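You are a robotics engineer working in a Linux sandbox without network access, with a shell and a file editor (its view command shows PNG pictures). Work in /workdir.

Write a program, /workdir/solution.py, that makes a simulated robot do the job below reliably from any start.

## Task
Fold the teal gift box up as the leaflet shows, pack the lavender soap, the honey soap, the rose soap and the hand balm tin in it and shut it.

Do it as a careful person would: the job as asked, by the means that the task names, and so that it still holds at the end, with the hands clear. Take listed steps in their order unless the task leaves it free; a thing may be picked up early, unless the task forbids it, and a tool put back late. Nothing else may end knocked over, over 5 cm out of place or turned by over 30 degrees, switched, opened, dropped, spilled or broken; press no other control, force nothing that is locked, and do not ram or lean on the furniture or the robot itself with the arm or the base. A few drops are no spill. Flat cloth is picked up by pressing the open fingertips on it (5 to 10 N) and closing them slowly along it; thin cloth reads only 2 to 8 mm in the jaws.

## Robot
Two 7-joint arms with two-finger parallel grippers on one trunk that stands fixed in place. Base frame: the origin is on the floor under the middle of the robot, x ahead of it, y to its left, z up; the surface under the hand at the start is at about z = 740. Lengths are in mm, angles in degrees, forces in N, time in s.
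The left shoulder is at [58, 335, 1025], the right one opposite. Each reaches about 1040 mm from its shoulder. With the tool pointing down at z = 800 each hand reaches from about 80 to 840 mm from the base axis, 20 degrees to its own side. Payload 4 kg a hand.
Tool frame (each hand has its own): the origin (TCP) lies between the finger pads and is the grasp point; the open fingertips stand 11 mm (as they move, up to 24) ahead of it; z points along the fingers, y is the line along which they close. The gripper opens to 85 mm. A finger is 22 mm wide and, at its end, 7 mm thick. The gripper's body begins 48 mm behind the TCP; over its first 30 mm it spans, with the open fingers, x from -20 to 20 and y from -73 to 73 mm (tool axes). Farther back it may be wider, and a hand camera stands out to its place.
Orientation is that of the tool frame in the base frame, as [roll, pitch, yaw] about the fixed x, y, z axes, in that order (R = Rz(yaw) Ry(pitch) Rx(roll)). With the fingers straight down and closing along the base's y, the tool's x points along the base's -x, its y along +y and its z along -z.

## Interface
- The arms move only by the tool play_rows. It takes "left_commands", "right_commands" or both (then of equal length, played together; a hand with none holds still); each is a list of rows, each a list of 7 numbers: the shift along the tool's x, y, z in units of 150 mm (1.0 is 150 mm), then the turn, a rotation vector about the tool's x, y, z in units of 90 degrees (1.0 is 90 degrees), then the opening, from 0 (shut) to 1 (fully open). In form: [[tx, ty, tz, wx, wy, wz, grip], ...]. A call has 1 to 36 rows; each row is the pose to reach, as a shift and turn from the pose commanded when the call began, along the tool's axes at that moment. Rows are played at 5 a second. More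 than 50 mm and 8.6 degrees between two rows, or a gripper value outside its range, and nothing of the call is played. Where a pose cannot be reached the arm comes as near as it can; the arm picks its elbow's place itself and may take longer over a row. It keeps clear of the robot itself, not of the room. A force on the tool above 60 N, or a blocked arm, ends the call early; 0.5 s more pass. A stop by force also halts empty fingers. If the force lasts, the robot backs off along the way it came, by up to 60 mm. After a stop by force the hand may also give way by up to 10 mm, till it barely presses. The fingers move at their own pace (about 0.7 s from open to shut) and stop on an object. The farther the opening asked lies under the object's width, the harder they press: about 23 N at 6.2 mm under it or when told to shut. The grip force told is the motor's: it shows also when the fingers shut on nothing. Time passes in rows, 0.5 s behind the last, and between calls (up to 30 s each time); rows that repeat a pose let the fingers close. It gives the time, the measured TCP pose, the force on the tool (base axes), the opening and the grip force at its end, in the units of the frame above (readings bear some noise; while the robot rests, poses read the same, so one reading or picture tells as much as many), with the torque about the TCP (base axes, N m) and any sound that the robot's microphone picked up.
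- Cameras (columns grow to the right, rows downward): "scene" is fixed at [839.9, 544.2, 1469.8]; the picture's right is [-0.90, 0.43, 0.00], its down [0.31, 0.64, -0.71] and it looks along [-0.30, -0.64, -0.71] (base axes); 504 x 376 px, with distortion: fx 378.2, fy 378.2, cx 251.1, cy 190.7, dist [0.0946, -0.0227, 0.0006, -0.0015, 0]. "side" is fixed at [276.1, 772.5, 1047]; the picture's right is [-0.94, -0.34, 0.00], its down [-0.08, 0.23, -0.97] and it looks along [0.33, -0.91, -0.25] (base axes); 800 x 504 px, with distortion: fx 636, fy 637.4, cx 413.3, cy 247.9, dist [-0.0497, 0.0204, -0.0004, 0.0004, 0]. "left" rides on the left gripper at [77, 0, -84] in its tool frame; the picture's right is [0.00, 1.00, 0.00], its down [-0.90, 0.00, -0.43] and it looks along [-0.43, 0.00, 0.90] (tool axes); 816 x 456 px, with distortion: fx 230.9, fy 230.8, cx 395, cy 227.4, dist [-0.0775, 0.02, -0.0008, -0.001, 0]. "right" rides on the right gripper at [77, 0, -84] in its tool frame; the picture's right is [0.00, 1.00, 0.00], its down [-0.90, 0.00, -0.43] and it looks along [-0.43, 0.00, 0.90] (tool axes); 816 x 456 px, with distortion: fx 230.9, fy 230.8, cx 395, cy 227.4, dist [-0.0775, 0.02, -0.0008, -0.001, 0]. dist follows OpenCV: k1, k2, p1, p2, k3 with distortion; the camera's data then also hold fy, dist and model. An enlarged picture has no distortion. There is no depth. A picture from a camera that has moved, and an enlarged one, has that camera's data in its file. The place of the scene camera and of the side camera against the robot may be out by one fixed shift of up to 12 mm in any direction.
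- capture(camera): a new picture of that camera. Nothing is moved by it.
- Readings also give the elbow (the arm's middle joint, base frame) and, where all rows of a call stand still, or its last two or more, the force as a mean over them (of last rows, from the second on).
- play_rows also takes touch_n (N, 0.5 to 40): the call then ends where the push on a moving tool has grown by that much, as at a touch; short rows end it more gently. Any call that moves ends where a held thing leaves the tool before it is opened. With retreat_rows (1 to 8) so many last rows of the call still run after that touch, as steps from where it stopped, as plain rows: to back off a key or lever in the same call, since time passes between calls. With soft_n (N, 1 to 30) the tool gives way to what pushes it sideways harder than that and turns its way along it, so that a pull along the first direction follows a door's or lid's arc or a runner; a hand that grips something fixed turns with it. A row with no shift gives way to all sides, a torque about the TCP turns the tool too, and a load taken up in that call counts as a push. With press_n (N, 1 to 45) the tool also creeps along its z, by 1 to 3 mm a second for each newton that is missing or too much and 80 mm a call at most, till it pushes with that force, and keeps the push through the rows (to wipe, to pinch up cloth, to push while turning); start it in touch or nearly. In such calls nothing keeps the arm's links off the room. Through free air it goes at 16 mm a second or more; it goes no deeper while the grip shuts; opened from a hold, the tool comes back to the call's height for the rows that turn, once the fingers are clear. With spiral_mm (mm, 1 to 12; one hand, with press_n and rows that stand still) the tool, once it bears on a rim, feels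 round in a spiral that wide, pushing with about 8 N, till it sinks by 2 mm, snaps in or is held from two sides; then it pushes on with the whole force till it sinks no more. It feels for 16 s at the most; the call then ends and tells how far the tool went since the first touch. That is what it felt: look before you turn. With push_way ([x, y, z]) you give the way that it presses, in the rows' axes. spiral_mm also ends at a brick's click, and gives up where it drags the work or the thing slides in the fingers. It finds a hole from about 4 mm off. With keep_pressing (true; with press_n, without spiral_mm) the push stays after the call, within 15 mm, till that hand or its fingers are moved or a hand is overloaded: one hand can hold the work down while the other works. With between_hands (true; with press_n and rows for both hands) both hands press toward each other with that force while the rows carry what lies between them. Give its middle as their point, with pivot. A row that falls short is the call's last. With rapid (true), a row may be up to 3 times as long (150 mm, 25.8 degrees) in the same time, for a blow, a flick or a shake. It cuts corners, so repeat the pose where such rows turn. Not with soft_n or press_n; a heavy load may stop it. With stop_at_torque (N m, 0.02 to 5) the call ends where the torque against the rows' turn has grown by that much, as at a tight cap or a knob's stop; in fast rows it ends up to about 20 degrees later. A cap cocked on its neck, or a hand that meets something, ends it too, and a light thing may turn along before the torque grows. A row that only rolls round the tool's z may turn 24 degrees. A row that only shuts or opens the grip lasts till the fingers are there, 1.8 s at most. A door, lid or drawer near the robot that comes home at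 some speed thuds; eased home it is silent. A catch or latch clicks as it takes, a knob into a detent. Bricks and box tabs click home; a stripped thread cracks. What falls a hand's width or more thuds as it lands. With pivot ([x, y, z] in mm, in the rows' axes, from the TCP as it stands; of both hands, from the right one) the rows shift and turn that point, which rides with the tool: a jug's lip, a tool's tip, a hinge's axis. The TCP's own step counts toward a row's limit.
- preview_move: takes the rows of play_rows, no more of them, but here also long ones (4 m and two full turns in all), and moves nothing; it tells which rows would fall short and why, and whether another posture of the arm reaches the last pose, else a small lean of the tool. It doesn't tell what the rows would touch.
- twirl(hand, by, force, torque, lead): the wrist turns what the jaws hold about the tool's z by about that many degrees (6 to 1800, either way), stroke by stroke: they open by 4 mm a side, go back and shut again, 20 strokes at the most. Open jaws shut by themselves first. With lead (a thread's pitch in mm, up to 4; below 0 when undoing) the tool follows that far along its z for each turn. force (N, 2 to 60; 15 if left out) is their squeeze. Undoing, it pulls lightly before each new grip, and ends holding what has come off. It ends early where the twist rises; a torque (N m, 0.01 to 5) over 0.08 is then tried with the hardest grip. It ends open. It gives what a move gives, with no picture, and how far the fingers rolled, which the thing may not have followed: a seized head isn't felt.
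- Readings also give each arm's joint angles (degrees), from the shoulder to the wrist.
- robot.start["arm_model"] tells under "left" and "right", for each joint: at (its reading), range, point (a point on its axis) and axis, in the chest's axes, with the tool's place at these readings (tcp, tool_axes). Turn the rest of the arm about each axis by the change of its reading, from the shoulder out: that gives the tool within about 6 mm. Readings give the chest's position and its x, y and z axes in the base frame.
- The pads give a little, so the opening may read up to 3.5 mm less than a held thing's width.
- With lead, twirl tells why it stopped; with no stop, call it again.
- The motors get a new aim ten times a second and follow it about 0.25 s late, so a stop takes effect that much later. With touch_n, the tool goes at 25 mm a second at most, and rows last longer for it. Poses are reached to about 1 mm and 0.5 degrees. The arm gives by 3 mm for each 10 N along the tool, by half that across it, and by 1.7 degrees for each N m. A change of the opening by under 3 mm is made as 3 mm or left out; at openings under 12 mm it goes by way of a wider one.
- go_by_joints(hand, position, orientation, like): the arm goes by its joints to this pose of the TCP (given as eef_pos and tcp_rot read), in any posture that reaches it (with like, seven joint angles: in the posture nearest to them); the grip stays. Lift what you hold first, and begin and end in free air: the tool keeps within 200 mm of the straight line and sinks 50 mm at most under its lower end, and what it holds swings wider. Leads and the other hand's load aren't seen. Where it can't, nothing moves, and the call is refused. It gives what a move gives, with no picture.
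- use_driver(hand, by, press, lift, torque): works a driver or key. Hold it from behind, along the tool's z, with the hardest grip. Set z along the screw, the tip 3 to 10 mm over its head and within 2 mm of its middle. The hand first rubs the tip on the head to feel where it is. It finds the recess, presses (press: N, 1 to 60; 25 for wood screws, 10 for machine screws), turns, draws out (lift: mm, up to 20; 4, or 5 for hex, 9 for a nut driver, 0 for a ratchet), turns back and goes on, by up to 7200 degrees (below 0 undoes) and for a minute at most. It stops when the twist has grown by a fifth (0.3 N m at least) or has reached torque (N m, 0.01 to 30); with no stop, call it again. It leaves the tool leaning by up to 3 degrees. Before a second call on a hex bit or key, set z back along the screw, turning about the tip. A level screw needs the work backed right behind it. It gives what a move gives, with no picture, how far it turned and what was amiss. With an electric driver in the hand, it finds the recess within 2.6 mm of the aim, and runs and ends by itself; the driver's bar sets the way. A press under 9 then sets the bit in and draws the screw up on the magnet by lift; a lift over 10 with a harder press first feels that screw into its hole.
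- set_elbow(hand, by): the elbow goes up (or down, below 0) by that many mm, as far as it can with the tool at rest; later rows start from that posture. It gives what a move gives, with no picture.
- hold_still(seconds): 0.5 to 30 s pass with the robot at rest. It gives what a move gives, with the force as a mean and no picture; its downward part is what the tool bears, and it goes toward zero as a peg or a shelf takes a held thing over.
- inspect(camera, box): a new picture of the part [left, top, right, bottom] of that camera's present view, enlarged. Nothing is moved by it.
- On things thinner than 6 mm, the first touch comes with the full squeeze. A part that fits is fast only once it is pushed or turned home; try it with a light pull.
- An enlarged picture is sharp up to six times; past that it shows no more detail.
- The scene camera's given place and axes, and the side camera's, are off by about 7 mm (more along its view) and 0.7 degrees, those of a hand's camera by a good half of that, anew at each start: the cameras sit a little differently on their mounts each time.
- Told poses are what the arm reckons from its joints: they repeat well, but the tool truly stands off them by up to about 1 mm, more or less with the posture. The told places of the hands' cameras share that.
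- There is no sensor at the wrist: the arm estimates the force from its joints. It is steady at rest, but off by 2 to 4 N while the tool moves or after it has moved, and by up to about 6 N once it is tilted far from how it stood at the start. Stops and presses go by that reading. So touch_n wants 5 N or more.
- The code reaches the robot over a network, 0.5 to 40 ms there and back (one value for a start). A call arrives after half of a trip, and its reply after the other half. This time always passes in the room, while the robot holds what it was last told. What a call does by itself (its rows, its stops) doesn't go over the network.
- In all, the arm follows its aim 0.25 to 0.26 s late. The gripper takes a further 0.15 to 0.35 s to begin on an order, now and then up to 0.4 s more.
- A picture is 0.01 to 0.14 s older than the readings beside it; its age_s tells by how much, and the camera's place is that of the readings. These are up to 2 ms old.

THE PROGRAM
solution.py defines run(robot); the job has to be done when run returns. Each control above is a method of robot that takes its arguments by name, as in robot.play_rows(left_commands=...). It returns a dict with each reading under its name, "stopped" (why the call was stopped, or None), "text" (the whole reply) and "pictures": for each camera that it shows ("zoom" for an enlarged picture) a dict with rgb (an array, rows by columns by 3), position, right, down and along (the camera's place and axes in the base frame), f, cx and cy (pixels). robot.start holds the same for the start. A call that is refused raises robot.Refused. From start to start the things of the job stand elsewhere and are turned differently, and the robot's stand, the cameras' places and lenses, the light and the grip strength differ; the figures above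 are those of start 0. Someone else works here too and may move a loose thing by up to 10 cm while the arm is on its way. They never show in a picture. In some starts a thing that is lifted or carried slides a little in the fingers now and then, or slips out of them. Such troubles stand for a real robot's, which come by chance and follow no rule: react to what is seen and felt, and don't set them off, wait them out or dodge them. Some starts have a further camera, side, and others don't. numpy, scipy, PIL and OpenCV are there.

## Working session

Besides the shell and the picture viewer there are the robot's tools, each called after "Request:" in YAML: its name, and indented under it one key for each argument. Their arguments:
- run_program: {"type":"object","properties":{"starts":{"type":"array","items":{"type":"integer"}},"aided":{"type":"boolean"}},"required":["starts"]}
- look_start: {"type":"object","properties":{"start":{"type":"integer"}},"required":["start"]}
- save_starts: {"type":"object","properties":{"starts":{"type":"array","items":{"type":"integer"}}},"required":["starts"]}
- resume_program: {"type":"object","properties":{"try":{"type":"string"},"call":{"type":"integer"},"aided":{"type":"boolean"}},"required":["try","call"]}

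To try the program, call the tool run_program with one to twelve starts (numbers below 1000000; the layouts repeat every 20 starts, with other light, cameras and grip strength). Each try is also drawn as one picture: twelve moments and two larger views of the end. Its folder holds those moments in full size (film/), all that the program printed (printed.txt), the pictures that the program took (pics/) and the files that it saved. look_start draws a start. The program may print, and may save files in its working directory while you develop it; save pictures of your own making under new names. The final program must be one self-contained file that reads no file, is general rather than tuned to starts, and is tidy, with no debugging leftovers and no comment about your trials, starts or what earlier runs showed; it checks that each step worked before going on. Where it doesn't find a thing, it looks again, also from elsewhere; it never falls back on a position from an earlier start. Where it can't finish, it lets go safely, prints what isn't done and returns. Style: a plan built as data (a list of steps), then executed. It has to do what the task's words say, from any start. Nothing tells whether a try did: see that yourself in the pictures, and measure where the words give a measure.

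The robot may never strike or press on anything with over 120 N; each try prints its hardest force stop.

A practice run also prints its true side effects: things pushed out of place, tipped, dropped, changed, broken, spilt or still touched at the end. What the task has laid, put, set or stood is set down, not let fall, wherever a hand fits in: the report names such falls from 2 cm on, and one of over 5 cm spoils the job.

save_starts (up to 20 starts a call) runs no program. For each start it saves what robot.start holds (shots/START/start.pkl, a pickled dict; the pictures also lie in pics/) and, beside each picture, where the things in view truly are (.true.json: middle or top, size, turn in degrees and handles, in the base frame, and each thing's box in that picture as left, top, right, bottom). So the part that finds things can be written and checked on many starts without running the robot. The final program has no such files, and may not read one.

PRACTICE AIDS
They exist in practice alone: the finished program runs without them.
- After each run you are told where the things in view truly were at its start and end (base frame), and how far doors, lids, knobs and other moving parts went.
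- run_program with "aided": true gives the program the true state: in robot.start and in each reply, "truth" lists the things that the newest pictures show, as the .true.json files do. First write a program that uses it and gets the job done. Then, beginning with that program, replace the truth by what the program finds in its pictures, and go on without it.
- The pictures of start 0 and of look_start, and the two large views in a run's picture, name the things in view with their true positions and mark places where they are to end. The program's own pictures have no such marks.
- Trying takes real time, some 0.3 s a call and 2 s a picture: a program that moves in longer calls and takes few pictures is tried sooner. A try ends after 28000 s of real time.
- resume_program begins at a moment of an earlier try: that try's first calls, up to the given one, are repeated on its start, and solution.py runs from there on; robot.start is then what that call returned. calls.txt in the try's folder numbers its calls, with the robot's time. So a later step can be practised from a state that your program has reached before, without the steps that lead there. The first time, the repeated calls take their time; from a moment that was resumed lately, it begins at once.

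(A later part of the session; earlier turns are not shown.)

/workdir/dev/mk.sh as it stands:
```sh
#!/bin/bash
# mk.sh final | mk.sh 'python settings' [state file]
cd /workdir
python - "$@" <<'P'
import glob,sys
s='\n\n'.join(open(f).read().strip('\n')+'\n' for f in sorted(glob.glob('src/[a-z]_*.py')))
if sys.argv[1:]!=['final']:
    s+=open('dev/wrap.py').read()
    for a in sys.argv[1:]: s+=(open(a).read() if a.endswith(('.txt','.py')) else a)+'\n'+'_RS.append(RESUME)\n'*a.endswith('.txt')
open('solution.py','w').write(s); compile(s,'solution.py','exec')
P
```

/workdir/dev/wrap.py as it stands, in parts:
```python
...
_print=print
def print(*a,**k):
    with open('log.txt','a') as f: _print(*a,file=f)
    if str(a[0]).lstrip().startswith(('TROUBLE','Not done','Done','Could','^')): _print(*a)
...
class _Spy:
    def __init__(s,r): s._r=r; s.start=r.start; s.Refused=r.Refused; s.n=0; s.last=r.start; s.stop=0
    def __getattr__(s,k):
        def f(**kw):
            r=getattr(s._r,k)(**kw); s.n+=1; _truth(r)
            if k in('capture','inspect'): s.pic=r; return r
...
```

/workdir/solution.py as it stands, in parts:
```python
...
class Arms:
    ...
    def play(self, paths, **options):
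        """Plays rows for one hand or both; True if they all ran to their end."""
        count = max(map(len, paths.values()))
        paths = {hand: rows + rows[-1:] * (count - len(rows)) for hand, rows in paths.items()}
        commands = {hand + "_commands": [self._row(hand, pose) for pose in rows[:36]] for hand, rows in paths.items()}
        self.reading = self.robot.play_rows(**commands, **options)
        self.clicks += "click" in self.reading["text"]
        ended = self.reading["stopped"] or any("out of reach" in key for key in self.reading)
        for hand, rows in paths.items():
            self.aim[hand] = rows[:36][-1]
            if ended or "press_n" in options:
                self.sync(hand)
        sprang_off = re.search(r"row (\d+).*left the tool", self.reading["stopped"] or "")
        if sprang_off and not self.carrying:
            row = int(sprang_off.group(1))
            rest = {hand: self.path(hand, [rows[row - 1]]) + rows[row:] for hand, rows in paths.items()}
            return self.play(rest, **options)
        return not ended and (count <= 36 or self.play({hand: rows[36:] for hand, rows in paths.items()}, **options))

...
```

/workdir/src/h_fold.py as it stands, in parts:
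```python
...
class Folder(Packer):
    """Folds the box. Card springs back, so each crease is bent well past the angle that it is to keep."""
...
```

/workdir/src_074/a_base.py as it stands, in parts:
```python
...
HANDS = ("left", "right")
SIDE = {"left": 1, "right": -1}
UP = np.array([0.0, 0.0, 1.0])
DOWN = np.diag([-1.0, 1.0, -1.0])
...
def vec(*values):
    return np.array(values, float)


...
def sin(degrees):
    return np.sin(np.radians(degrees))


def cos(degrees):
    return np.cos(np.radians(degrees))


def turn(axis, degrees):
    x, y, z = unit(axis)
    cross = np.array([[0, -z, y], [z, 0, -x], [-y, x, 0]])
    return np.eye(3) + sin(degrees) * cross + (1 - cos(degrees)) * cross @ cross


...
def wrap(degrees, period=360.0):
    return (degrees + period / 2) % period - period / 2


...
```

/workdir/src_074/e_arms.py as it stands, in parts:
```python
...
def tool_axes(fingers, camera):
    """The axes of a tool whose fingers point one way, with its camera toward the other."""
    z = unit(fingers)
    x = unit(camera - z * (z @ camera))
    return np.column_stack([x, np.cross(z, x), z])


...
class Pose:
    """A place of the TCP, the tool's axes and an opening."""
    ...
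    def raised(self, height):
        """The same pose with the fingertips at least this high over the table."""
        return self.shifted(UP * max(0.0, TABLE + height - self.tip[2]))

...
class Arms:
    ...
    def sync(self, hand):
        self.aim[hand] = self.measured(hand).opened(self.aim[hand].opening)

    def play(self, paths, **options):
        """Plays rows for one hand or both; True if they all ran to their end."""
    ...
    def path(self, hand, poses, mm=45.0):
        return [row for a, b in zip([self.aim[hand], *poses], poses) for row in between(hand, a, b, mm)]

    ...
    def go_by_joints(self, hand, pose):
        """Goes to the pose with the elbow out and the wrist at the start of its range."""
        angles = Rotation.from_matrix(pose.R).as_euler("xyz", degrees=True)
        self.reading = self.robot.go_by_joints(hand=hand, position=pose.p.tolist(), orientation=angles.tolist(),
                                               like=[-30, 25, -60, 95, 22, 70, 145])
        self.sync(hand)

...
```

```bash
cd /workdir; cat > dev/probe.py <<'E'
import numpy as np
def run(robot):
    s=robot.start
    for h in ('left','right'):
        print(h,np.round(s[h+'_eef_pos']).tolist(),np.round(s[h+'_tcp_rot']).tolist(),np.round(s[h+'_joint angles']).tolist(),np.round(s[h+'_elbow']).tolist())
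    print([l[:400] for l in s['text'].split('\n') if not l.startswith(('chest','left_','right_','t:')) and l.strip()])
E
cp dev/probe.py solution.py; cut -c1-200 runs/074_start712/calls.txt | sed -n 1,200p | tr '\n' ';' | sed 's/play_rows/p/g; s/capture/c/g; s/ s / /g'; cat runs/074_start712/printed.txt | cut -c1-150
```

```text
1 3.0 p;2 3.0 c;3 3.1 c;4 3.1 c;5 8.9 p;6 8.9 c;7 8.9 c;8 14.2 p;9 14.2 c;10 14.3 c;11 20.2 p;12 20.2 c;13 21.5 p;14 24.0 p;15 25.1 p;16 26.2 p;17 28.0 p;18 28.7 p;19 33.5 p;20 34.6 p;21 36.1 p;22 37.8 p;23 38.8 p;24 38.8 c;25 40.1 p;26 42.7 p;27 43.8 p;28 44.9 p;29 46.9 p;30 47.6 p;31 48.3 p;32 53.0 p;33 54.2 p;34 55.7 p;35 58.9 p;36 58.9 c;37 58.9 c;38 60.8 p;39 67.9 p;40 69.6 p;41 69.6 c;42 69.6 c;43 70.8 p;44 70.8 c;45 70.9 c;46 72.9 p;47 73.6 p;48 74.5 p;49 77.2 p;50 78.8 p;51 80.8 p;52 82.4 p;53 82.4 c;54 82.5 c;55 84.5 p;56 85.2 p;57 86.3 p;58 88.4 p;59 89.5 p;60 91.4 p;61 92.9 p;62 94.7 p;63 95.5 p;64 96.6 p;65 97.3 p;66 98.7 p;67 98.8 c;68 98.8 c;69 100.8 p;70 107.9 p;71 109.6 p;72 109.6 c;73 109.7 c;74 112.8 p;75 112.8 c;76 112.9 c;77 112.9 c;78 115.6 p;79 116.3 p;80 120.2 p;81 120.9 p;82 121.0 c;83 121.0 c;84 122.7 p;85 123.4 p;86 126.3 p;87 128.6 p;88 128.6 c;89 128.6 c;90 130.1 p;91 137.8 p;92 138.5 p;93 141.4 p;94 142.2 p;95 144.1 p;96 145.9 p;97 149.0 p;98 150.5 hold_still;99 152.6 p;100 152.6 c;101 152.7 c;102 154.2 p;103 157.5 p;104 160.4 p;105 161.2 p;106 163.1 p;107 164.0 p;108 167.2 p;109 168.7 hold_still;110 171.3 p;111 171.4 c;112 171.4 c;113 175.3 p;114 176.1 p;115 179.4 p;116 184.3 p;117 187.8 hold_still;118 190.9 p;119 191.0 c;120 191.0 c;121 197.9 p;122 201.2 p;123 206.1 p;124 209.6 hold_still;125 212.8 p;126 212.8 c;127 212.8 c;128 214.7 p;129 215.5 p;130 220.2 p;131 223.7 hold_still;132 227.6 p;133 227.6 c;134 227.6 c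;135 233.7 p;136 238.5 p;137 242.0 hold_still;138 245.1 p;139 245.2 c;140 245.2 c;141 246.7 p;142 248.2 p;143 250.8 p;144 251.6 p;145 253.5 p;146 254.4 p;147 259.4 p;148 260.9 hold_still;149 262.6 p;150 262.6 c;151 262.6 c;152 266.7 p;153 267.4 p;154 270.3 p;155 274.6 p;156 278.2 hold_still;157 281.9 p;158 281.9 c;159 282.0 c;160 289.9 p;161 290.6 p;162 296.3 p;163 303.2 p;164 304.9 p;165 308.9 p;166 309.6 p;167 310.9 p;168 312.9 p;169 314.4 p;170 315.5 p;171 315.5 c;172 315.6 c;173 317.5 p;174 318.2 p;175 321.5 p;176 323.6 p;177 324.7 p;178 326.1 p;179 327.6 p;180 330.9 p;181 332.0 p;182 332.8 p;183 333.9 p;184 335.2 p;185 336.6 p;186 337.8 p;187 338.5 p;188 339.6 p;189 340.3 p;190 341.7 p;191 343.0 p;192 343.8 p;193 344.9 p;194 345.6 p;195 347.0 p;196 348.1 p;197 348.9 p;198 350.0 p;199 350.7 p;200 351.8 p;Could not lay the blank square: the blank does not slide.
Could not lay the blank square: the blank does not slide.
Could not lay the blank square: a move was cut short: out of reach.
Could not turn the far back ear in: a move was cut short: out of reach.
Could not turn the far back ear in: a move was cut short: out of reach.
Could not turn the far back ear in: a move was cut short: out of reach.
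Could not turn the far back ear in: a move was cut short: out of reach.
Not done: turn the far back ear in; turn the near back ear in; lift the near wing; lift the far wing; fold the far wing up; fold the near wing up; lif
```

Request:
resume_program:
  try: "074_start606"
  call: 77

```text
start 606: the program ran to its end; ended at 129 s after 0 calls; force stops 0; side effects: gift box is still touched; picture: runs/075_start606/film.png
truly, at the start (base frame, mm): teal gift box middle [429.0, -28.0, 741.0], turned -11.0 degrees; lavender soap middle [302.0, 227.0, 750.0], turned -72.0 degrees; teal gift box inside top [429.0, -26.0, 743.0], turned -11.0 degrees; honey soap middle [543.0, 274.0, 750.0], turned 23.0 degrees; rose soap middle [351.0, -457.0, 750.0], turned -2.0 degrees; hand balm tin middle [280.0, -267.0, 749.0], turned 70.0 degrees; teal gift box right front ear middle [535.0, -142.0, 741.0], turned to -0.0 degrees (shut 90.0, open 0.0); teal gift box inner wall middle [402.0, -170.0, 741.0], turned to -0.0 degrees (shut 90.0, open 0.0); teal gift box wall top middle [407.0, -144.0, 741.0], turned to -0.0 degrees (shut 90.0, open 0.0); teal gift box front wall middle [412.0, -117.0, 741.0], turned to -0.0 degrees (shut 90.0, open 0.0); teal gift box lid middle [462.0, 146.0, 741.0], turned to -0.0 degrees (shut 90.0, open 0.0); teal gift box right side middle [553.0, -51.0, 741.0], turned to 0.0 degrees (shut 90.0, open 0.0); teal gift box lid flap middle [477.0, 225.0, 741.0], turned to 0.0 degrees (shut 90.0, open 0.0); teal gift box left lid wing middle [349.0, 170.0, 741.0], turned to 0.0 degrees (shut 90.0, open 0.0); teal gift box back wall middle [446.0, 62.0, 741.0], turned to -0.0 degrees (shut 90.0, open 0.0); teal gift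 box left back ear middle [322.0, 84.0, 741.0], turned to 0.0 degrees (shut 90.0, open 0.0)
truly, at the end (base frame, mm): teal gift box middle [438.0, -29.0, 741.0], turned -1.0 degrees; lavender soap middle [399.0, 411.0, 750.0], turned -179.0 degrees; teal gift box inside top [438.0, -27.0, 743.0], turned -1.0 degrees; honey soap middle [539.0, 410.0, 750.0], turned 0.0 degrees; rose soap middle [351.0, -457.0, 750.0], turned -2.0 degrees; hand balm tin middle [401.0, -289.0, 749.0], turned 69.0 degrees; teal gift box back wall middle [440.0, 62.0, 741.0], turned to 0.0 degrees (shut 90.0, open 0.0); teal gift box left front ear middle [311.0, -119.0, 742.0], turned to 0.0 degrees (shut 90.0, open 0.0); teal gift box left side middle [313.0, -26.0, 741.0], turned to 0.0 degrees (shut 90.0, open 0.0); teal gift box lid middle [442.0, 147.0, 742.0], turned to -0.0 degrees (shut 90.0, open 0.0); teal gift box left back ear middle [315.0, 64.0, 741.0], turned to 0.0 degrees (shut 90.0, open 0.0); teal gift box right back ear middle [566.0, 58.0, 741.0], turned to 0.0 degrees (shut 90.0, open 0.0); teal gift box right side middle [564.0, -32.0, 741.0], turned to 0.0 degrees (shut 90.0, open 0.0); teal gift box front wall middle [436.0, -120.0, 742.0], turned to 0.0 degrees (shut 90.0, open 0.0); teal gift box wall top middle [436.0, -147.0, 742.0], turned to -0.0 degrees (shut 90.0, open 0.0); teal gift box left lid wing middle [327.0, 152.0, 742.0], turned to 0.0 degrees (shut 90.0, open 0.0)
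truly, parts that move: teal gift box right front ear turns from 90 (shut) to 0 (open) degrees: -0 at the start, -0 to -0 on the way, 0 at the end; teal gift box inner wall turns from 90 (shut) to 0 (open) degrees: -0 at the start, -0 to -0 on the way, 0 at the end; teal gift box wall top turns from 90 (shut) to 0 (open) degrees: -0 at the start, -0 to -0 on the way, -0 at the end; teal gift box front wall turns from 90 (shut) to 0 (open) degrees: -0 at the start, -0 to -0 on the way, 0 at the end; teal gift box lid turns from 90 (shut) to 0 (open) degrees: -0 at the start, -0 to -0 on the way, -0 at the end; teal gift box right side turns from 90 (shut) to 0 (open) degrees: 0 at the start, 0 to 0 on the way, 0 at the end; teal gift box lid flap turns from 90 (shut) to 0 (open) degrees: 0 at the start, 0 to 0 on the way, 0 at the end; teal gift box left lid wing turns from 90 (shut) to 0 (open) degrees: 0 at the start, 0 to 0 on the way, 0 at the end
left [439.0, 16.0, 765.0] [-179.0, -31.0, -92.0] [-4.0, 54.0, -40.0, 113.0, 14.0, 10.0, 59.0] [394.0, 363.0, 1278.0]
right [320.0, -76.0, 863.0] [-175.0, -2.0, -71.0] [-86.0, -41.0, -106.0, 120.0, -48.0, 52.0, -65.0] [26.0, -54.0, 1341.0]
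["right hand out of reach, approached as far as the arm can: row 33 (row 33: the arm would meet the robot's body; short by 5.0 mm and 4.0 degrees)", "right joints allow a turn about the tool's z of: [0.0, -290.0]"]
```

```bash
cd /workdir; python - <<'E'
s=open('dev/wrap.py').read()
s=s.replace("            s.last=r\n","""            s.last=r
            with open('joints.txt','a') as jf: jf.write('%d s%d %s '%(s.n,_STEP[0],k[:4])+' | '.join('%s p%s j%s e%s'%(h[0].upper(),np.round(r[h+'_eef_pos']).astype(int).tolist(),np.round(r[h+'_joint angles']).astype(int).tolist(),np.round(r[h+'_elbow']).astype(int).tolist()) for h in HANDS if h+'_commands' in kw or kw.get('hand')==h).replace(', ',' ')+'\\n')
""",1)
open('dev/wrap.py','w').write(s)
E
dev/mk.sh 'LAST_STEP=14;TRIES=3;QUIET=True'
```

```text
(no output)
```

Request:
run_program:
  starts: [606,712]

```text
start 606: the program ran to its end; ended at 197 s after 115 calls; force stops 0; side effects: none; picture: runs/076_start606/film.png
truly, at the start (base frame, mm): teal gift box middle [429.0, -28.0, 741.0], turned -11.0 degrees; lavender soap middle [302.0, 227.0, 750.0], turned -72.0 degrees; teal gift box inside top [429.0, -26.0, 743.0], turned -11.0 degrees; honey soap middle [543.0, 274.0, 750.0], turned 23.0 degrees; rose soap middle [351.0, -457.0, 750.0], turned -2.0 degrees; hand balm tin middle [280.0, -267.0, 749.0], turned 70.0 degrees; teal gift box right front ear middle [535.0, -142.0, 741.0], turned to -0.0 degrees (shut 90.0, open 0.0); teal gift box inner wall middle [402.0, -170.0, 741.0], turned to -0.0 degrees (shut 90.0, open 0.0); teal gift box wall top middle [407.0, -144.0, 741.0], turned to -0.0 degrees (shut 90.0, open 0.0); teal gift box front wall middle [412.0, -117.0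, 741.0], turned to -0.0 degrees (shut 90.0, open 0.0); teal gift box lid middle [462.0, 146.0, 741.0], turned to -0.0 degrees (shut 90.0, open 0.0); teal gift box right side middle [553.0, -51.0, 741.0], turned to 0.0 degrees (shut 90.0, open 0.0); teal gift box lid flap middle [477.0, 225.0, 741.0], turned to 0.0 degrees (shut 90.0, open 0.0); teal gift box left lid wing middle [349.0, 170.0, 741.0], turned to 0.0 degrees (shut 90.0, open 0.0); teal gift box back wall middle [446.0, 62.0, 741.0], turned to -0.0 degrees (shut 90.0, open 0.0); teal gift box left back ear middle [322.0, 84.0, 741.0], turned to 0.0 degrees (shut 90.0, open 0.0)
truly, at the end (base frame, mm): teal gift box middle [437.0, -24.0, 742.0], turned -1.0 degrees; lavender soap middle [399.0, 411.0, 750.0], turned 180.0 degrees; teal gift box inside top [437.0, -22.0, 743.0], turned -1.0 degrees; honey soap middle [540.0, 411.0, 750.0], turned 1.0 degrees; rose soap middle [351.0, -457.0, 750.0], turned -2.0 degrees; hand balm tin middle [401.0, -289.0, 749.0], turned 69.0 degrees; teal gift box left side middle [311.0, -22.0, 742.0], turned to 0.0 degrees (shut 90.0, open 0.0); teal gift box left front ear middle [310.0, -114.0, 742.0], turned to 0.0 degrees (shut 90.0, open 0.0); teal gift box back wall middle [438.0, 67.0, 742.0], turned to -0.0 degrees (shut 90.0, open 0.0); teal gift box front wall middle [435.0, -115.0, 742.0], turned to 0.0 degrees (shut 90.0, open 0.0); teal gift box left back ear middle [313.0, 68.0, 742.0], turned to 0.0 degrees (shut 90.0, open 0.0); teal gift box lid middle [440.0, 152.0, 741.0], turned to 0.0 degrees (shut 90.0, open 0.0); teal gift box wall top middle [435.0, -142.0, 742.0], turned to -0.0 degrees (shut 90.0, open 0.0); teal gift box right side middle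 [562.0, -26.0, 742.0], turned to 0.0 degrees (shut 90.0, open 0.0); teal gift box right back ear middle [564.0, 64.0, 742.0], turned to 0.0 degrees (shut 90.0, open 0.0); teal gift box inner wall middle [434.0, -169.0, 742.0], turned to 0.0 degrees (shut 90.0, open 0.0)
truly, parts that move: teal gift box right front ear turns from 90 (shut) to 0 (open) degrees: -0 at the start, -0 to -0 on the way, 0 at the end; teal gift box inner wall turns from 90 (shut) to 0 (open) degrees: -0 at the start, -0 to -0 on the way, 0 at the end; teal gift box wall top turns from 90 (shut) to 0 (open) degrees: -0 at the start, -0 to -0 on the way, -0 at the end; teal gift box front wall turns from 90 (shut) to 0 (open) degrees: -0 at the start, -0 to -0 on the way, 0 at the end; teal gift box lid turns from 90 (shut) to 0 (open) degrees: -0 at the start, -0 to -0 on the way, 0 at the end; teal gift box right side turns from 90 (shut) to 0 (open) degrees: 0 at the start, 0 to 0 on the way, 0 at the end; teal gift box lid flap turns from 90 (shut) to 0 (open) degrees: 0 at the start, 0 to 0 on the way, -0 at the end; teal gift box left lid wing turns from 90 (shut) to 0 (open) degrees: 0 at the start, 0 to 0 on the way, 0 at the end
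Could not lift the near side: a move was cut short: out of reach.
   ^ step 4 call #79
Could not lift the near side: a move was cut short: out of reach.
   ^ step 4 call #94
Could not lift the near side: a move was cut short: out of reach.
   ^ step 4 call #110
Not done: lift the near side; lift the far side; fold the far side up; fold the near side up; turn the near front ear in; turn the far front ear in; lift the inner wall; fold the front wall up; fold the inner wall down; press its tabs home.

start 712: the program ran to its end; ended at 331 s after 183 calls; force stops 0; side effects: none; picture: runs/076_start712/film.png
truly, at the start (base frame, mm): teal gift box middle [561.0, 47.0, 741.0], turned -37.0 degrees; lavender soap middle [407.0, 320.0, 750.0], turned 152.0 degrees; teal gift box inside top [562.0, 48.0, 743.0], turned -37.0 degrees; honey soap middle [521.0, 372.0, 750.0], turned 141.0 degrees; rose soap middle [448.0, -347.0, 750.0], turned 158.0 degrees; hand balm tin middle [571.0, -295.0, 749.0], turned -21.0 degrees; teal gift box inner wall middle [475.0, -70.0, 741.0], turned to -0.0 degrees (shut 90.0, open 0.0); teal gift box right front ear middle [607.0, -102.0, 741.0], turned to -0.0 degrees (shut 90.0, open 0.0); teal gift box left back ear middle [514.0, 194.0, 741.0], turned to 0.0 degrees (shut 90.0, open 0.0); teal gift box wall top middle [491.0, -48.0, 741.0], turned to -0.0 degrees (shut 90.0, open 0.0); teal gift box left lid wing middle [576.0, 259.0, 741.0], turned to 0.0 degrees (shut 90.0, open 0.0); teal gift box front wall middle [507.0, -26.0, 741.0], turned to -0.0 degrees (shut 90.0, open 0.0); teal gift box left side middle [460.0, 122.0, 741.0], turned to 0.0 degrees (shut 90.0, open 0.0); teal gift box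 right side middle [662.0, -28.0, 741.0], turned to 0.0 degrees (shut 90.0, open 0.0); teal gift box back wall middle [615.0, 120.0, 741.0], turned to -0.0 degrees (shut 90.0, open 0.0); teal gift box lid middle [666.0, 188.0, 741.0], turned to -0.0 degrees (shut 90.0, open 0.0)
truly, at the end (base frame, mm): teal gift box middle [516.0, -27.0, 741.0], turned -2.0 degrees; lavender soap middle [470.0, 461.0, 750.0], turned 180.0 degrees; teal gift box inside top [516.0, -25.0, 743.0], turned -2.0 degrees; honey soap middle [561.0, 410.0, 750.0], turned 180.0 degrees; rose soap middle [448.0, -347.0, 750.0], turned 158.0 degrees; hand balm tin middle [571.0, -295.0, 749.0], turned -21.0 degrees; teal gift box wall top middle [514.0, -90.0, 790.0], turned to 90.1 degrees (shut 90.0, open 0.0); teal gift box inner wall middle [514.0, -86.0, 766.0], turned to 89.0 degrees (shut 90.0, open 0.0); teal gift box front wall middle [514.0, -94.0, 766.0], turned to 89.4 degrees (shut 90.0, open 0.0); teal gift box right front ear middle [587.0, -93.0, 766.0], turned to 89.6 degrees (shut 90.0, open 0.0); teal gift box left front ear middle [442.0, -88.0, 766.0], turned to 89.6 degrees (shut 90.0, open 0.0); teal gift box lid flap middle [525.0, 230.0, 742.0], turned to 0.0 degrees (shut 90.0, open 0.0); teal gift box right side middle [618.0, -30.0, 766.0], turned to 89.3 degrees (shut 90.0, open 0.0); teal gift box left side middle [414.0, -23.0, 766.0], turned to 89.3 degrees (shut 90.0, open 0.0); teal gift box lid middle [522.0, 149.0, 742.0], turned to -0.3 degrees (shut 90.0, open 0.0); teal gift box right back ear middle [625.0, 60.0, 765.0], turned to -7.9 degrees (shut 90.0, open 0.0)
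truly, parts that move: teal gift box inner wall turns from 90 (shut) to 0 (open) degrees: -0 at the start, -0.7 to 109.4 on the way, 89 at the end; teal gift box right front ear turns from 90 (shut) to 0 (open) degrees: -0 at the start, -22.1 to 137.8 on the way, 89.6 at the end; teal gift box left back ear turns from 90 (shut) to 0 (open) degrees: 0 at the start, -34.7 to 0 on the way, -15.7 at the end; teal gift box wall top turns from 90 (shut) to 0 (open) degrees: -0 at the start, -0 to 98.4 on the way, 90.1 at the end; teal gift box left lid wing turns from 90 (shut) to 0 (open) degrees: 0 at the start, 0 to 0 on the way, 0 at the end; teal gift box front wall turns from 90 (shut) to 0 (open) degrees: -0 at the start, -0 to 93.2 on the way, 89.4 at the end; teal gift box left side turns from 90 (shut) to 0 (open) degrees: 0 at the start, 0 to 147.8 on the way, 89.3 at the end; teal gift box right side turns from 90 (shut) to 0 (open) degrees: 0 at the start, 0 to 144.2 on the way, 89.3 at the end
Could not lay the blank square: the blank does not slide.
   ^ step 2 call #37
Could not lay the blank square: a move was cut short: out of reach.
   ^ step 2 call #42
Could not turn the far back ear in: a move was cut short: out of reach.
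   ^ step 14 call #168
Could not turn the far back ear in: a move was cut short: out of reach.
   ^ step 14 call #173
Could not turn the far back ear in: a move was cut short: out of reach.
   ^ step 14 call #178
Not done: turn the far back ear in.
```

```bash
cd /workdir; cp dev/solution_074.py solution.py; sed -n 1,62p runs/076_start606/joints.txt | cut -c1-200
```

```text
1 s0 play L p[400 280 1060] j[-13 -5 -21 110 0 59 172] e[20 327 1444] | R p[399 -279 1060] j[-88 14 -111 110 21 62 150] e[49 -423 1435]
5 s0 play L p[421 189 890] j[16 22 -6 111 3 47 -24] e[215 290 1414] | R p[420 -151 890] j[-108 -54 -92 107 -56 78 30] e[153 2 1267]
8 s0 play L p[421 190 890] j[-16 33 -54 110 33 54 126] e[273 401 1381] | R p[420 -151 890] j[-133 -27 -146 108 -19 51 176] e[179 -177 1399]
11 s1 play L p[256 215 850] j[24 11 -7 141 3 28 -49] e[136 302 1438]
13 s1 play L p[303 226 806] j[19 23 -4 138 4 19 -45] e[216 280 1412]
14 s1 play L p[303 225 766] j[22 31 -2 140 5 9 -46] e[263 256 1386]
15 s1 play L p[303 225 766] j[21 31 -2 140 5 10 -46] e[263 256 1386]
16 s1 play L p[303 225 798] j[20 25 -3 139 4 17 -45] e[226 275 1408]
17 s1 play L p[400 410 800] j[-42 36 -39 122 40 35 63] e[240 499 1366]
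18 s1 play L p[399 410 792] j[-40 37 -37 123 42 33 62] e[248 498 1362]
19 s1 play L p[399 410 766] j[-37 40 -32 124 46 28 58] e[271 494 1350]
20 s1 play L p[399 410 766] j[-37 40 -32 124 46 28 58] e[270 495 1350]
21 s1 play L p[399 410 827] j[-44 33 -42 122 36 39 67] e[217 492 1380]
22 s1 play L p[530 319 850] j[-22 41 -38 97 30 53 48] e[308 440 1347]
23 s1 play L p[531 320 851] j[-22 40 -38 97 30 53 48] e[307 440 1347]
25 s1 play L p[543 272 806] j[-14 46 -34 96 32 49 34] e[348 407 1322]
26 s1 play L p[543 272 766] j[-12 49 -31 97 34 44 32] e[368 403 1302]
27 s1 play L p[543 272 766] j[-12 49 -31 97 34 44 32] e[368 403 1302]
28 s1 play L p[542 273 798] j[-13 46 -33 96 32 47 34] e[352 406 1318]
29 s1 play L p[539 410 800] j[-33 48 -39 96 38 50 68] e[315 506 1309]
30 s1 play L p[539 410 792] j[-33 49 -38 96 38 49 68] e[320 505 1306]
31 s1 play L p[540 410 766] j[-32 51 -36 97 40 46 66] e[333 506 1292]
32 s1 play L p[540 410 766] j[-32 51 -36 97 40 46 66] e[333 506 1292]
33 s1 play L p[539 410 828] j[-34 45 -40 95 35 53 70] e[302 501 1323]
34 s1 play R p[280 -317 849] j[-131 -19 -117 141 -32 34 130] e[141 -214 1421]
35 s1 play R p[279 -318 850] j[-130 -19 -116 141 -31 35 129] e[141 -212 1421]
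37 s1 play R p[278 -267 811] j[-131 -26 -130 143 -46 27 130] e[170 -178 1402]
38 s1 play R p[279 -267 811] j[-132 -25 -131 143 -46 27 131] e[171 -181 1403]
39 s1 play R p[279 -267 770] j[-117 -70 -86 145 -75 76 171] e[228 30 1163]
40 s1 play R p[279 -267 771] j[-117 -70 -86 145 -75 76 171] e[228 30 1164]
41 s1 play R p[279 -267 802] j[-114 -65 -80 144 -68 76 167] e[206 26 1195]
42 s1 play R p[400 -290 803] j[-126 -69 -88 124 -71 81 158] e[283 -5 1171]
43 s1 play R p[400 -290 797] j[-126 -69 -88 124 -72 80 159] e[285 -4 1167]
44 s1 play R p[400 -290 771] j[-127 -72 -92 125 -76 78 160] e[294 -3 1150]
45 s1 play R p[400 -290 771] j[-127 -72 -92 125 -76 78 160] e[294 -3 1150]
46 s1 play R p[399 -290 834] j[-125 -65 -84 122 -66 82 156] e[272 -8 1194]
47 s2 play L p[476 224 874] j[-25 46 -65 103 47 63 123] e[326 462 1323] | R p[401 -171 874] j[-137 -25 -151 114 -16 46 175] e[180 -195 1405]
50 s2 play L p[476 224 771] j[-19 54 -54 108 58 51 114] e[377 450 1275] | R p[401 -170 772] j[-149 -36 -167 119 -17 26 175] e[265 -188 1364]
51 s2 play L p[440 228 767] j[-20 52 -53 116 61 46 108] e[366 448 1289] | R p[437 -177 766] j[-153 -39 -168 114 -16 29 176] e[289 -194 1351]
52 s2 play L p[439 229 871] j[-27 42 -65 110 46 59 120] e[305 464 1340] | R p[438 -178 872] j[-150 -27 -163 108 -10 46 171] e[216 -217 1399]
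55 s2 play L p[448 229 870] j[-26 44 -65 108 46 60 122] e[313 466 1333] | R p[428 -175 870] j[-148 -26 -163 110 -10 45 170] e[208 -216 1402]
58 s2 play L p[447 229 769] j[-20 52 -53 113 59 48 112] e[367 449 1286] | R p[428 -176 769] j[-151 -38 -167 115 -16 28 176] e[279 -189 1356]
59 s2 play L p[441 230 766] j[-20 52 -53 115 60 46 111] e[364 449 1290] | R p[439 -177 766] j[-153 -39 -168 114 -15 29 176] e[288 -193 1351]
60 s2 play L p[438 231 870] j[-27 42 -65 110 45 59 122] e[304 465 1340] | R p[440 -179 872] j[-149 -27 -163 108 -10 46 172] e[215 -217 1400]
63 s3 play L p[400 280 1056] j[-74 22 -108 109 32 68 137] e[90 481 1417] | R p[400 -282 1057] j[-140 5 -149 111 6 58 169] e[22 -339 1444]
67 s4 play R p[434 -212 892] j[-150 -24 -158 110 -11 49 175] e[198 -228 1409]
68 s4 play R p[433 -210 894] j[-149 -23 -158 110 -11 49 175] e[196 -228 1410]
69 s4 play L p[436 17 852] j[-8 43 -47 110 8 24 58] e[341 376 1335]
70 s4 play L p[440 16 859] j[-9 43 -48 110 8 25 59] e[339 382 1336]
73 s4 play L p[439 16 777] j[-5 52 -41 112 12 14 60] e[387 364 1287]
74 s4 play L p[440 16 767] j[-4 53 -40 112 12 12 60] e[393 360 1280]
75 s4 play L p[441 15 766] j[-5 54 -41 112 13 12 60] e[396 365 1276]
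78 s4 play L p[439 15 765] j[-4 54 -40 113 13 10 60] e[394 363 1278]
79 s4 play R p[324 -85 862] j[-86 -42 -103 120 -50 54 -54] e[29 -46 1335]
80 s4 play R p[324 -86 862] j[-86 -42 -103 121 -50 54 -54] e[28 -47 1335]
81 s4 play R p[323 -86 865] j[-86 -40 -104 120 -48 53 -56] e[30 -55 1342]
82 s4 play L p[433 18 775] j[-5 52 -41 113 12 12 59] e[388 364 1287]
83 s4 play L p[434 18 857] j[-10 43 -48 111 9 24 58] e[339 385 1335]
84 s4 play R p[434 -211 894] j[-150 -23 -159 110 -11 49 175] e[197 -230 1410]
85 s4 play L p[440 15 858] j[-9 43 -48 110 9 24 57] e[340 381 1335]
88 s4 play L p[439 17 777] j[-5 52 -41 112 13 13 58] e[387 364 1288]
89 s4 play L p[440 18 767] j[-4 53 -40 112 14 12 58] e[393 361 1281]
```

```bash
cd /workdir; awk '$1<=62 || $1>=150' runs/076_start712/joints.txt | cut -c1-200; grep -n "reach" runs/076_start712/log.txt | cut -c1-330
```

```text
1 s0 play L p[400 280 1060] j[-94 10 -113 109 16 61 156] e[41 399 1440] | R p[400 -281 1060] j[-25 -5 -32 110 -1 60 174] e[19 -318 1443]
5 s0 play L p[565 250 890] j[-136 -60 -98 85 -59 85 37] e[314 65 1231] | R p[565 -90 890] j[23 42 -3 75 2 64 -27] e[319 -224 1339]
8 s0 play L p[564 249 890] j[-170 -36 -175 86 -3 58 176] e[300 272 1366] | R p[564 -90 890] j[2 50 -48 74 37 71 129] e[380 -327 1298]
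11 s1 play L p[433 363 851] j[-162 -29 -144 116 -25 43 154] e[252 251 1391]
13 s1 play L p[407 318 806] j[-158 -32 -147 123 -32 34 152] e[263 227 1379]
14 s1 play L p[407 318 765] j[-163 -37 -154 125 -36 26 155] e[299 240 1359]
15 s1 play L p[407 318 766] j[-163 -37 -154 125 -36 26 155] e[299 240 1360]
16 s1 play L p[407 318 798] j[-159 -33 -149 123 -32 32 151] e[270 232 1376]
17 s1 play L p[470 460 800] j[-173 -42 -138 108 -39 45 146] e[342 279 1334]
18 s1 play L p[470 459 792] j[-174 -43 -139 108 -40 44 147] e[346 281 1330]
19 s1 play L p[470 459 766] j[-175 -46 -141 109 -43 41 149] e[361 287 1316]
20 s1 play L p[470 459 766] j[-175 -46 -141 109 -43 41 149] e[361 287 1316]
21 s1 play L p[470 460 828] j[-171 -40 -135 106 -37 49 144] e[326 271 1345]
22 s1 play L p[556 408 850] j[-171 -42 -146 90 -26 56 168] e[337 270 1336]
24 s1 play L p[522 372 806] j[-166 -42 -146 101 -32 47 164] e[334 245 1333]
25 s1 play L p[522 372 766] j[-169 -46 -149 102 -34 41 166] e[356 253 1314]
26 s1 play L p[522 372 766] j[-169 -46 -149 102 -34 41 166] e[356 253 1314]
27 s1 play L p[521 371 798] j[-167 -43 -147 101 -32 46 164] e[338 248 1330]
28 s1 play L p[560 411 800] j[-168 -49 -138 91 -39 55 133] e[371 244 1295]
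29 s1 play L p[560 411 792] j[-167 -51 -137 92 -41 55 134] e[376 240 1288]
30 s1 play L p[561 410 766] j[-168 -53 -138 92 -43 52 136] e[388 241 1274]
31 s1 play L p[561 410 766] j[-168 -53 -138 92 -43 52 136] e[388 241 1274]
32 s1 play L p[560 410 828] j[-165 -48 -134 90 -39 59 133] e[361 235 1303]
33 s2 play L p[715 251 874] j[-173 -57 -175 45 -3 78 175] e[410 271 1251] | R p[474 -70 874] j[3 44 -49 92 36 61 118] e[348 -321 1331]
36 s2 play L p[715 252 771] j[-173 -64 -175 51 -4 66 176] e[432 266 1212] | R p[474 -69 772] j[7 52 -42 97 44 48 112] e[389 -296 1285]
37 s2 play L p[715 251 772] j[-173 -63 -175 52 -4 66 176] e[431 266 1213] | R p[474 -69 769] j[7 53 -41 97 44 48 112] e[390 -295 1283]
38 s2 play L p[715 251 772] j[-173 -63 -175 52 -4 66 176] e[431 266 1213]
39 s2 play L p[715 249 852] j[-173 -58 -176 47 -3 75 175] e[414 269 1245]
40 s2 play R p[474 -69 769] j[7 53 -41 97 44 48 112] e[390 -295 1283]
41 s2 play R p[474 -70 849] j[4 46 -47 93 38 58 116] e[358 -316 1322]
42 s2 play L p[715 249 875] j[-173 -57 -175 45 -3 78 175] e[410 269 1252] | R p[474 -69 874] j[4 44 -48 91 36 62 118] e[349 -316 1331]
43 s2 play L p[715 249 875] j[-173 -57 -175 45 -3 78 175] e[410 269 1252]
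44 s2 play L p[715 249 875] j[-173 -57 -175 45 -3 78 175] e[410 269 1252]
45 s2 play R p[474 -69 874] j[4 44 -48 91 36 62 118] e[348 -316 1331]
46 s2 play R p[474 -69 874] j[4 44 -48 91 36 62 118] e[348 -316 1331]
47 s2 play L p[715 249 875] j[-173 -57 -175 45 -3 78 175] e[410 269 1252] | R p[474 -71 874] j[4 44 -48 91 36 62 118] e[348 -317 1331]
50 s2 play L p[714 250 773] j[-173 -63 -175 52 -4 66 176] e[431 265 1214] | R p[474 -70 772] j[8 52 -41 96 44 49 112] e[389 -293 1285]
51 s2 play L p[516 224 767] j[-164 -43 -172 102 -8 35 175] e[331 236 1333] | R p[510 -176 767] j[-7 52 -42 99 46 47 123] e[387 -375 1286]
52 s2 play L p[512 224 869] j[-161 -32 -168 98 -8 51 176] e[269 239 1379] | R p[510 -178 871] j[-11 43 -49 94 37 60 130] e[339 -390 1334]
55 s2 play L p[551 238 868] j[-169 -36 -175 90 -4 55 175] e[302 266 1363] | R p[492 -161 870] j[-9 42 -49 97 37 59 126] e[335 -380 1340]
58 s2 play L p[549 237 767] j[-168 -46 -174 95 -6 40 176] e[352 251 1318] | R p[493 -162 768] j[-4 51 -41 101 46 46 120] e[383 -361 1293]
59 s2 play L p[510 228 767] j[-166 -42 -174 103 -7 34 176] e[332 245 1335] | R p[509 -177 767] j[-7 52 -42 99 46 47 123] e[386 -375 1287]
60 s2 play L p[506 229 869] j[-166 -32 -173 98 -5 51 175] e[272 257 1381] | R p[510 -180 869] j[-11 43 -49 95 37 60 130] e[338 -392 1335]
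150 s12 play R p[512 -195 859] j[-10 42 -43 96 33 56 133] e[331 -383 1342]
151 s12 play R p[516 -90 813] j[5 49 -39 89 36 54 122] e[376 -309 1302]
152 s12 play R p[518 -84 782] j[8 52 -37 89 38 51 120] e[389 -294 1285]
153 s12 play R p[517 -83 778] j[8 52 -36 89 37 51 121] e[389 -291 1284]
154 s12 play R p[516 -91 780] j[7 52 -36 90 37 50 121] e[387 -297 1288]
155 s12 play R p[516 -91 780] j[7 52 -36 90 37 50 121] e[387 -297 1288]
156 s12 play R p[516 -91 779] j[7 52 -36 90 37 50 121] e[387 -297 1287]
157 s12 play R p[516 -91 780] j[7 52 -36 91 37 50 121] e[386 -297 1288]
158 s12 play R p[515 -91 834] j[5 47 -39 89 34 56 124] e[365 -308 1314]
159 s12 play R p[513 -176 874] j[-7 41 -42 94 31 58 133] e[329 -372 1346]
162 s13 play R p[515 -87 830] j[6 48 -39 88 34 56 123] e[368 -306 1311]
163 s13 play R p[514 -88 816] j[6 49 -38 89 35 54 123] e[373 -304 1305]
164 s13 play R p[515 -87 814] j[6 49 -38 89 35 54 122] e[374 -302 1303]
165 s13 play R p[515 -88 829] j[6 48 -39 88 34 56 123] e[368 -307 1310]
166 s14 play L p[508 17 767] j[-142 -53 -145 99 -76 58 134] e[317 107 1273]
167 s14 play L p[507 18 856] j[-139 -44 -141 97 -67 64 123] e[274 125 1324]
168 s14 play L p[528 273 893] j[-174 -31 -175 95 -5 54 176] e[273 289 1386]
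169 s14 play L p[528 273 893] j[-174 -31 -175 95 -5 54 176] e[273 289 1386]
170 s14 play L p[528 273 893] j[-174 -31 -175 95 -5 54 176] e[273 289 1386]
171 s14 play R p[516 -88 829] j[6 48 -39 88 34 56 123] e[368 -306 1310]
172 s14 play R p[515 -88 875] j[5 44 -41 86 31 62 125] e[350 -314 1329]
173 s14 play L p[527 271 894] j[-173 -31 -175 94 -4 55 176] e[273 285 1385]
174 s14 play L p[527 271 894] j[-173 -31 -175 94 -4 55 176] e[273 285 1385]
175 s14 play L p[527 271 894] j[-173 -31 -175 94 -4 55 176] e[273 285 1385]
176 s14 play R p[515 -88 875] j[5 44 -41 86 31 62 125] e[350 -314 1329]
177 s14 play R p[515 -88 875] j[5 44 -41 86 31 62 125] e[350 -314 1329]
178 s14 play L p[527 271 895] j[-173 -31 -175 95 -4 55 176] e[271 284 1386]
179 s14 play L p[527 271 895] j[-173 -31 -175 95 -4 55 176] e[271 284 1386]
180 s14 play L p[527 271 895] j[-173 -31 -175 95 -4 55 176] e[271 284 1386]
181 s14 play R p[515 -88 875] j[5 44 -41 86 31 62 125] e[350 -314 1329]
182 s14 play R p[515 -88 875] j[5 44 -41 86 31 62 125] e[350 -314 1329]
183 s14 play L p[527 270 985] j[-170 -25 -172 86 -4 70 176] e[234 282 1405] | R p[515 -87 984] j[4 38 -45 75 26 77 130] e[314 -320 1360]
15:   #37 t=60 L[0.4 256.8 7.5] F[1 -1 0] w0 R[-0.6 -144.4 4.4] F[0 -1 0] w0 left hand out of reach, approached as far as the arm can: row 1 (row 1: joint 1, 3, 7 at its end (1 is at the shoulder); short by 0.0 mm and 0.0 degrees)
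18:   #42 t=68 L[1.8 255.5 110.7] F[0 -1 1] w0 R[-0.4 -144.4 110.1] F[0 0 0] w0 left hand out of reach, approached as far as the arm can: row 2 (row 2: joint 1, 3, 7 at its end (1 is at the shoulder); short by 4.0 mm and 3.0 degrees)
19:Could not lay the blank square: a move was cut short: out of reach.
57:   #168 t=315 L[-0.2 298.8 129.2] F[0 0 1] w0 left hand out of reach, approached as far as the arm can: row 14 (row 14: joint 1, 3, 7 at its end (1 is at the shoulder); short by 1.0 mm and 8.0 degrees)
58:Could not turn the far back ear in: a move was cut short: out of reach.
60:   #173 t=321 L[-0.6 297.4 129.8] F[0 0 0] w0 left hand out of reach, approached as far as the arm can: row 2 (row 2: joint 1, 3, 7 at its end (1 is at the shoulder); short by 2.0 mm and 6.0 degrees)
61:Could not turn the far back ear in: a move was cut short: out of reach.
63:   #178 t=326 L[-0.9 297.7 131.0] F[0 0 1] w0 left hand out of reach, approached as far as the arm can: row 2 (row 2: joint 3, 7 at its end (1 is at the shoulder); short by 3.0 mm and 5.0 degrees)
64:Could not turn the far back ear in: a move was cut short: out of reach.
```

```bash
cd /workdir; cat > dev/x8.py <<'E'
def run(robot):
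    J=Folder(robot); A=J.arms
    def show(t): _print(t,' | '.join('%s j%s e%s'%(h[0],np.round(A.reading[h+'_joint angles']).astype(int).tolist(),np.round(A.reading[h+'_elbow']).astype(int).tolist()) for h in HANDS).replace(', ',' '),'t=%.0f'%A.reading['t'])
    R = tool_axes(vec(sin(15), 0, -cos(15)), vec(-1, 0, 0))
    poses = {hand: Pose((400, 280 * SIDE[hand], 1060), R, 85) for hand in HANDS}
    def look(): A.play({h:A.path(h,[A.aim[h].raised(200),poses[h]]) for h in HANDS})
    def near(x,yaws=(180,0)):
        for yaw in yaws:
            ok=A.play({h:A.path(h,[Pose((x,20+170*SIDE[h],890),turn(UP,yaw)@DOWN,85)]) for h in HANDS}); show('  near %d %d %s'%(x,yaw,ok))
    show('start'); look(); show('look'); near(480); look(); show('look')
    for like in ([-30,25,-60,95,22,70,145],[-20,-5,-28,110,0,60,172]):
        for x in (420,600):
            for h in HANDS:
                A.reading=robot.go_by_joints(hand=h,position=poses[h].p.tolist(),orientation=Rotation.from_matrix(R).as_euler('xyz',degrees=True).tolist(),like=like); A.sync(h)
            show('joints %d'%like[0]); near(x); look(); show('look')
E
dev/mk.sh 'QUIET=True' dev/x8.py
```

```text
(no output)
```

Request:
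run_program:
  starts: [712]

```text
start 712: the program ran to its end; ended at 98 s after 24 calls; force stops 0; side effects: none; picture: runs/077_start712/film.png
truly, at the start (base frame, mm): teal gift box middle [561.0, 47.0, 741.0], turned -37.0 degrees; lavender soap middle [407.0, 320.0, 750.0], turned 152.0 degrees; teal gift box inside top [562.0, 48.0, 743.0], turned -37.0 degrees; honey soap middle [521.0, 372.0, 750.0], turned 141.0 degrees; rose soap middle [448.0, -347.0, 750.0], turned 158.0 degrees; hand balm tin middle [571.0, -295.0, 749.0], turned -21.0 degrees; teal gift box inner wall middle [475.0, -70.0, 741.0], turned to -0.0 degrees (shut 90.0, open 0.0); teal gift box right front ear middle [607.0, -102.0, 741.0], turned to -0.0 degrees (shut 90.0, open 0.0); teal gift box left back ear middle [514.0, 194.0, 741.0], turned to 0.0 degrees (shut 90.0, open 0.0); teal gift box wall top middle [491.0, -48.0, 741.0], turned to -0.0 degrees (shut 90.0, open 0.0); teal gift box left lid wing middle [576.0, 259.0, 741.0], turned to 0.0 degrees (shut 90.0, open 0.0); teal gift box front wall middle [507.0, -26.0, 741.0], turned to -0.0 degrees (shut 90.0, open 0.0); teal gift box left side middle [460.0, 122.0, 741.0], turned to 0.0 degrees (shut 90.0, open 0.0); teal gift box right side middle [662.0, -28.0, 741.0], turned to 0.0 degrees (shut 90.0, open 0.0); teal gift box back wall middle [615.0, 120.0, 741.0], turned to -0.0 degrees (shut 90.0, open 0.0); teal gift box lid middle [666.0, 188.0, 741.0], turned to -0.0 degrees (shut 90.0, open 0.0)
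truly, at the end (base frame, mm): teal gift box middle [561.0, 47.0, 741.0], turned -37.0 degrees; lavender soap middle [407.0, 320.0, 750.0], turned 152.0 degrees; teal gift box inside top [562.0, 48.0, 743.0], turned -37.0 degrees; honey soap middle [521.0, 372.0, 750.0], turned 141.0 degrees; rose soap middle [448.0, -347.0, 750.0], turned 158.0 degrees; hand balm tin middle [571.0, -295.0, 749.0], turned -21.0 degrees; teal gift box left back ear middle [514.0, 194.0, 741.0], turned to 0.0 degrees (shut 90.0, open 0.0); teal gift box left side middle [460.0, 122.0, 741.0], turned to 0.0 degrees (shut 90.0, open 0.0); teal gift box left lid wing middle [576.0, 259.0, 741.0], turned to 0.0 degrees (shut 90.0, open 0.0); teal gift box inner wall middle [475.0, -70.0, 741.0], turned to -0.0 degrees (shut 90.0, open 0.0); teal gift box left front ear middle [405.0, 48.0, 741.0], turned to -0.0 degrees (shut 90.0, open 0.0); teal gift box wall top middle [491.0, -48.0, 741.0], turned to -0.0 degrees (shut 90.0, open 0.0); teal gift box back wall middle [615.0, 120.0, 741.0], turned to -0.0 degrees (shut 90.0, open 0.0); teal gift box right front ear middle [607.0, -102.0, 741.0], turned to -0.0 degrees (shut 90.0, open 0.0); teal gift box front wall middle [507.0, -26.0, 741.0], turned to -0.0 degrees (shut 90.0, open 0.0); teal gift box lid middle [666.0, 188.0, 741.0], turned to -0.0 degrees (shut 90.0, open 0.0)
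truly, parts that move: teal gift box inner wall turns from 90 (shut) to 0 (open) degrees: -0 at the start, -0 to -0 on the way, -0 at the end; teal gift box right front ear turns from 90 (shut) to 0 (open) degrees: -0 at the start, -0 to -0 on the way, -0 at the end; teal gift box left back ear turns from 90 (shut) to 0 (open) degrees: 0 at the start, 0 to 0 on the way, 0 at the end; teal gift box wall top turns from 90 (shut) to 0 (open) degrees: -0 at the start, -0 to -0 on the way, -0 at the end; teal gift box left lid wing turns from 90 (shut) to 0 (open) degrees: 0 at the start, 0 to 0 on the way, 0 at the end; teal gift box front wall turns from 90 (shut) to 0 (open) degrees: -0 at the start, -0 to -0 on the way, -0 at the end; teal gift box left side turns from 90 (shut) to 0 (open) degrees: 0 at the start, 0 to 0 on the way, 0 at the end; teal gift box right side turns from 90 (shut) to 0 (open) degrees: 0 at the start, 0 to 0 on the way, 0 at the end
start l j[-30 30 -64 89 28 78 144] e[236 443 1390] | r j[3 32 -34 75 18 78 144] e[281 -326 1383] t=0
look l j[-94 10 -113 109 16 61 156] e[41 398 1440] | r j[-25 -6 -32 110 -1 59 173] e[18 -317 1443] t=3
  near 480 180 True l j[-119 -55 -96 100 -56 79 34] e[220 21 1262] | r j[17 30 -8 98 5 53 -28] e[261 -273 1390] t=9
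  near 480 0 True l j[-152 -29 -161 100 -11 53 175] e[232 216 1392] | r j[-11 42 -56 97 39 63 123] e[332 -389 1341] t=14
look l j[-140 5 -149 110 6 59 169] e[22 340 1444] | r j[-83 16 -109 110 24 64 146] e[60 -442 1431] t=17
joints -30 l j[-20 -5 -27 110 -1 60 173] e[19 322 1444] | r j[-80 18 -109 109 27 65 143] e[70 -458 1426] t=24
  near 420 180 True l j[14 23 -10 111 5 47 -27] e[217 298 1414] | r j[6 27 -28 108 16 49 -42] e[246 -315 1402] t=29
  near 420 0 True l j[-18 34 -57 110 35 55 124] e[278 408 1376] | r j[-18 47 -75 107 50 67 106] e[346 -434 1316] t=34
look l j[-89 13 -111 109 20 62 152] e[48 418 1436] | r j[-64 34 -114 110 44 78 123] e[147 -545 1376] t=37
joints -30 l j[-24 -5 -31 110 -1 60 173] e[21 320 1444] | r j[-25 -5 -32 110 -1 60 174] e[20 -319 1444] t=46
  near 600 180 True l j[16 41 2 76 -1 63 -14] e[327 260 1342] | r j[18 43 -1 72 1 65 -19] e[334 -248 1334] t=51
  near 600 0 True l j[-7 48 -43 75 33 69 143] e[368 374 1308] | r j[-3 50 -44 72 34 71 138] e[378 -353 1299] t=56
look l j[-30 -6 -36 110 -2 59 175] e[17 313 1443] | r j[-32 -6 -38 110 -2 59 175] e[17 -311 1443] t=59
joints -20 l j[-18 -5 -26 110 0 59 172] e[19 323 1444] | r j[-19 -5 -26 110 0 59 172] e[20 -323 1444] t=62
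  near 420 180 True l j[14 23 -9 111 5 47 -26] e[217 296 1414] | r j[19 24 -10 108 6 48 -32] e[224 -278 1409] t=67
  near 420 0 True l j[-18 35 -58 110 36 56 124] e[280 412 1374] | r j[-12 37 -58 107 37 58 118] e[301 -389 1365] t=72
look l j[-88 13 -110 109 19 62 152] e[50 418 1436] | r j[-81 17 -109 109 25 64 145] e[65 -449 1429] t=74
joints -20 l j[-18 -5 -26 110 0 60 172] e[21 323 1444] | r j[-19 -5 -26 110 0 60 173] e[20 -323 1444] t=83
  near 600 180 True l j[16 41 3 76 -2 63 -13] e[328 259 1342] | r j[20 43 2 72 -2 65 -17] e[330 -239 1334] t=89
  near 600 0 True l j[-6 48 -41 75 32 69 143] e[367 371 1310] | r j[-2 49 -41 72 32 70 140] e[375 -346 1303] t=95
look l j[-31 -6 -37 110 -2 59 175] e[18 312 1443] | r j[-33 -6 -39 110 -2 59 175] e[17 -310 1443] t=98
```

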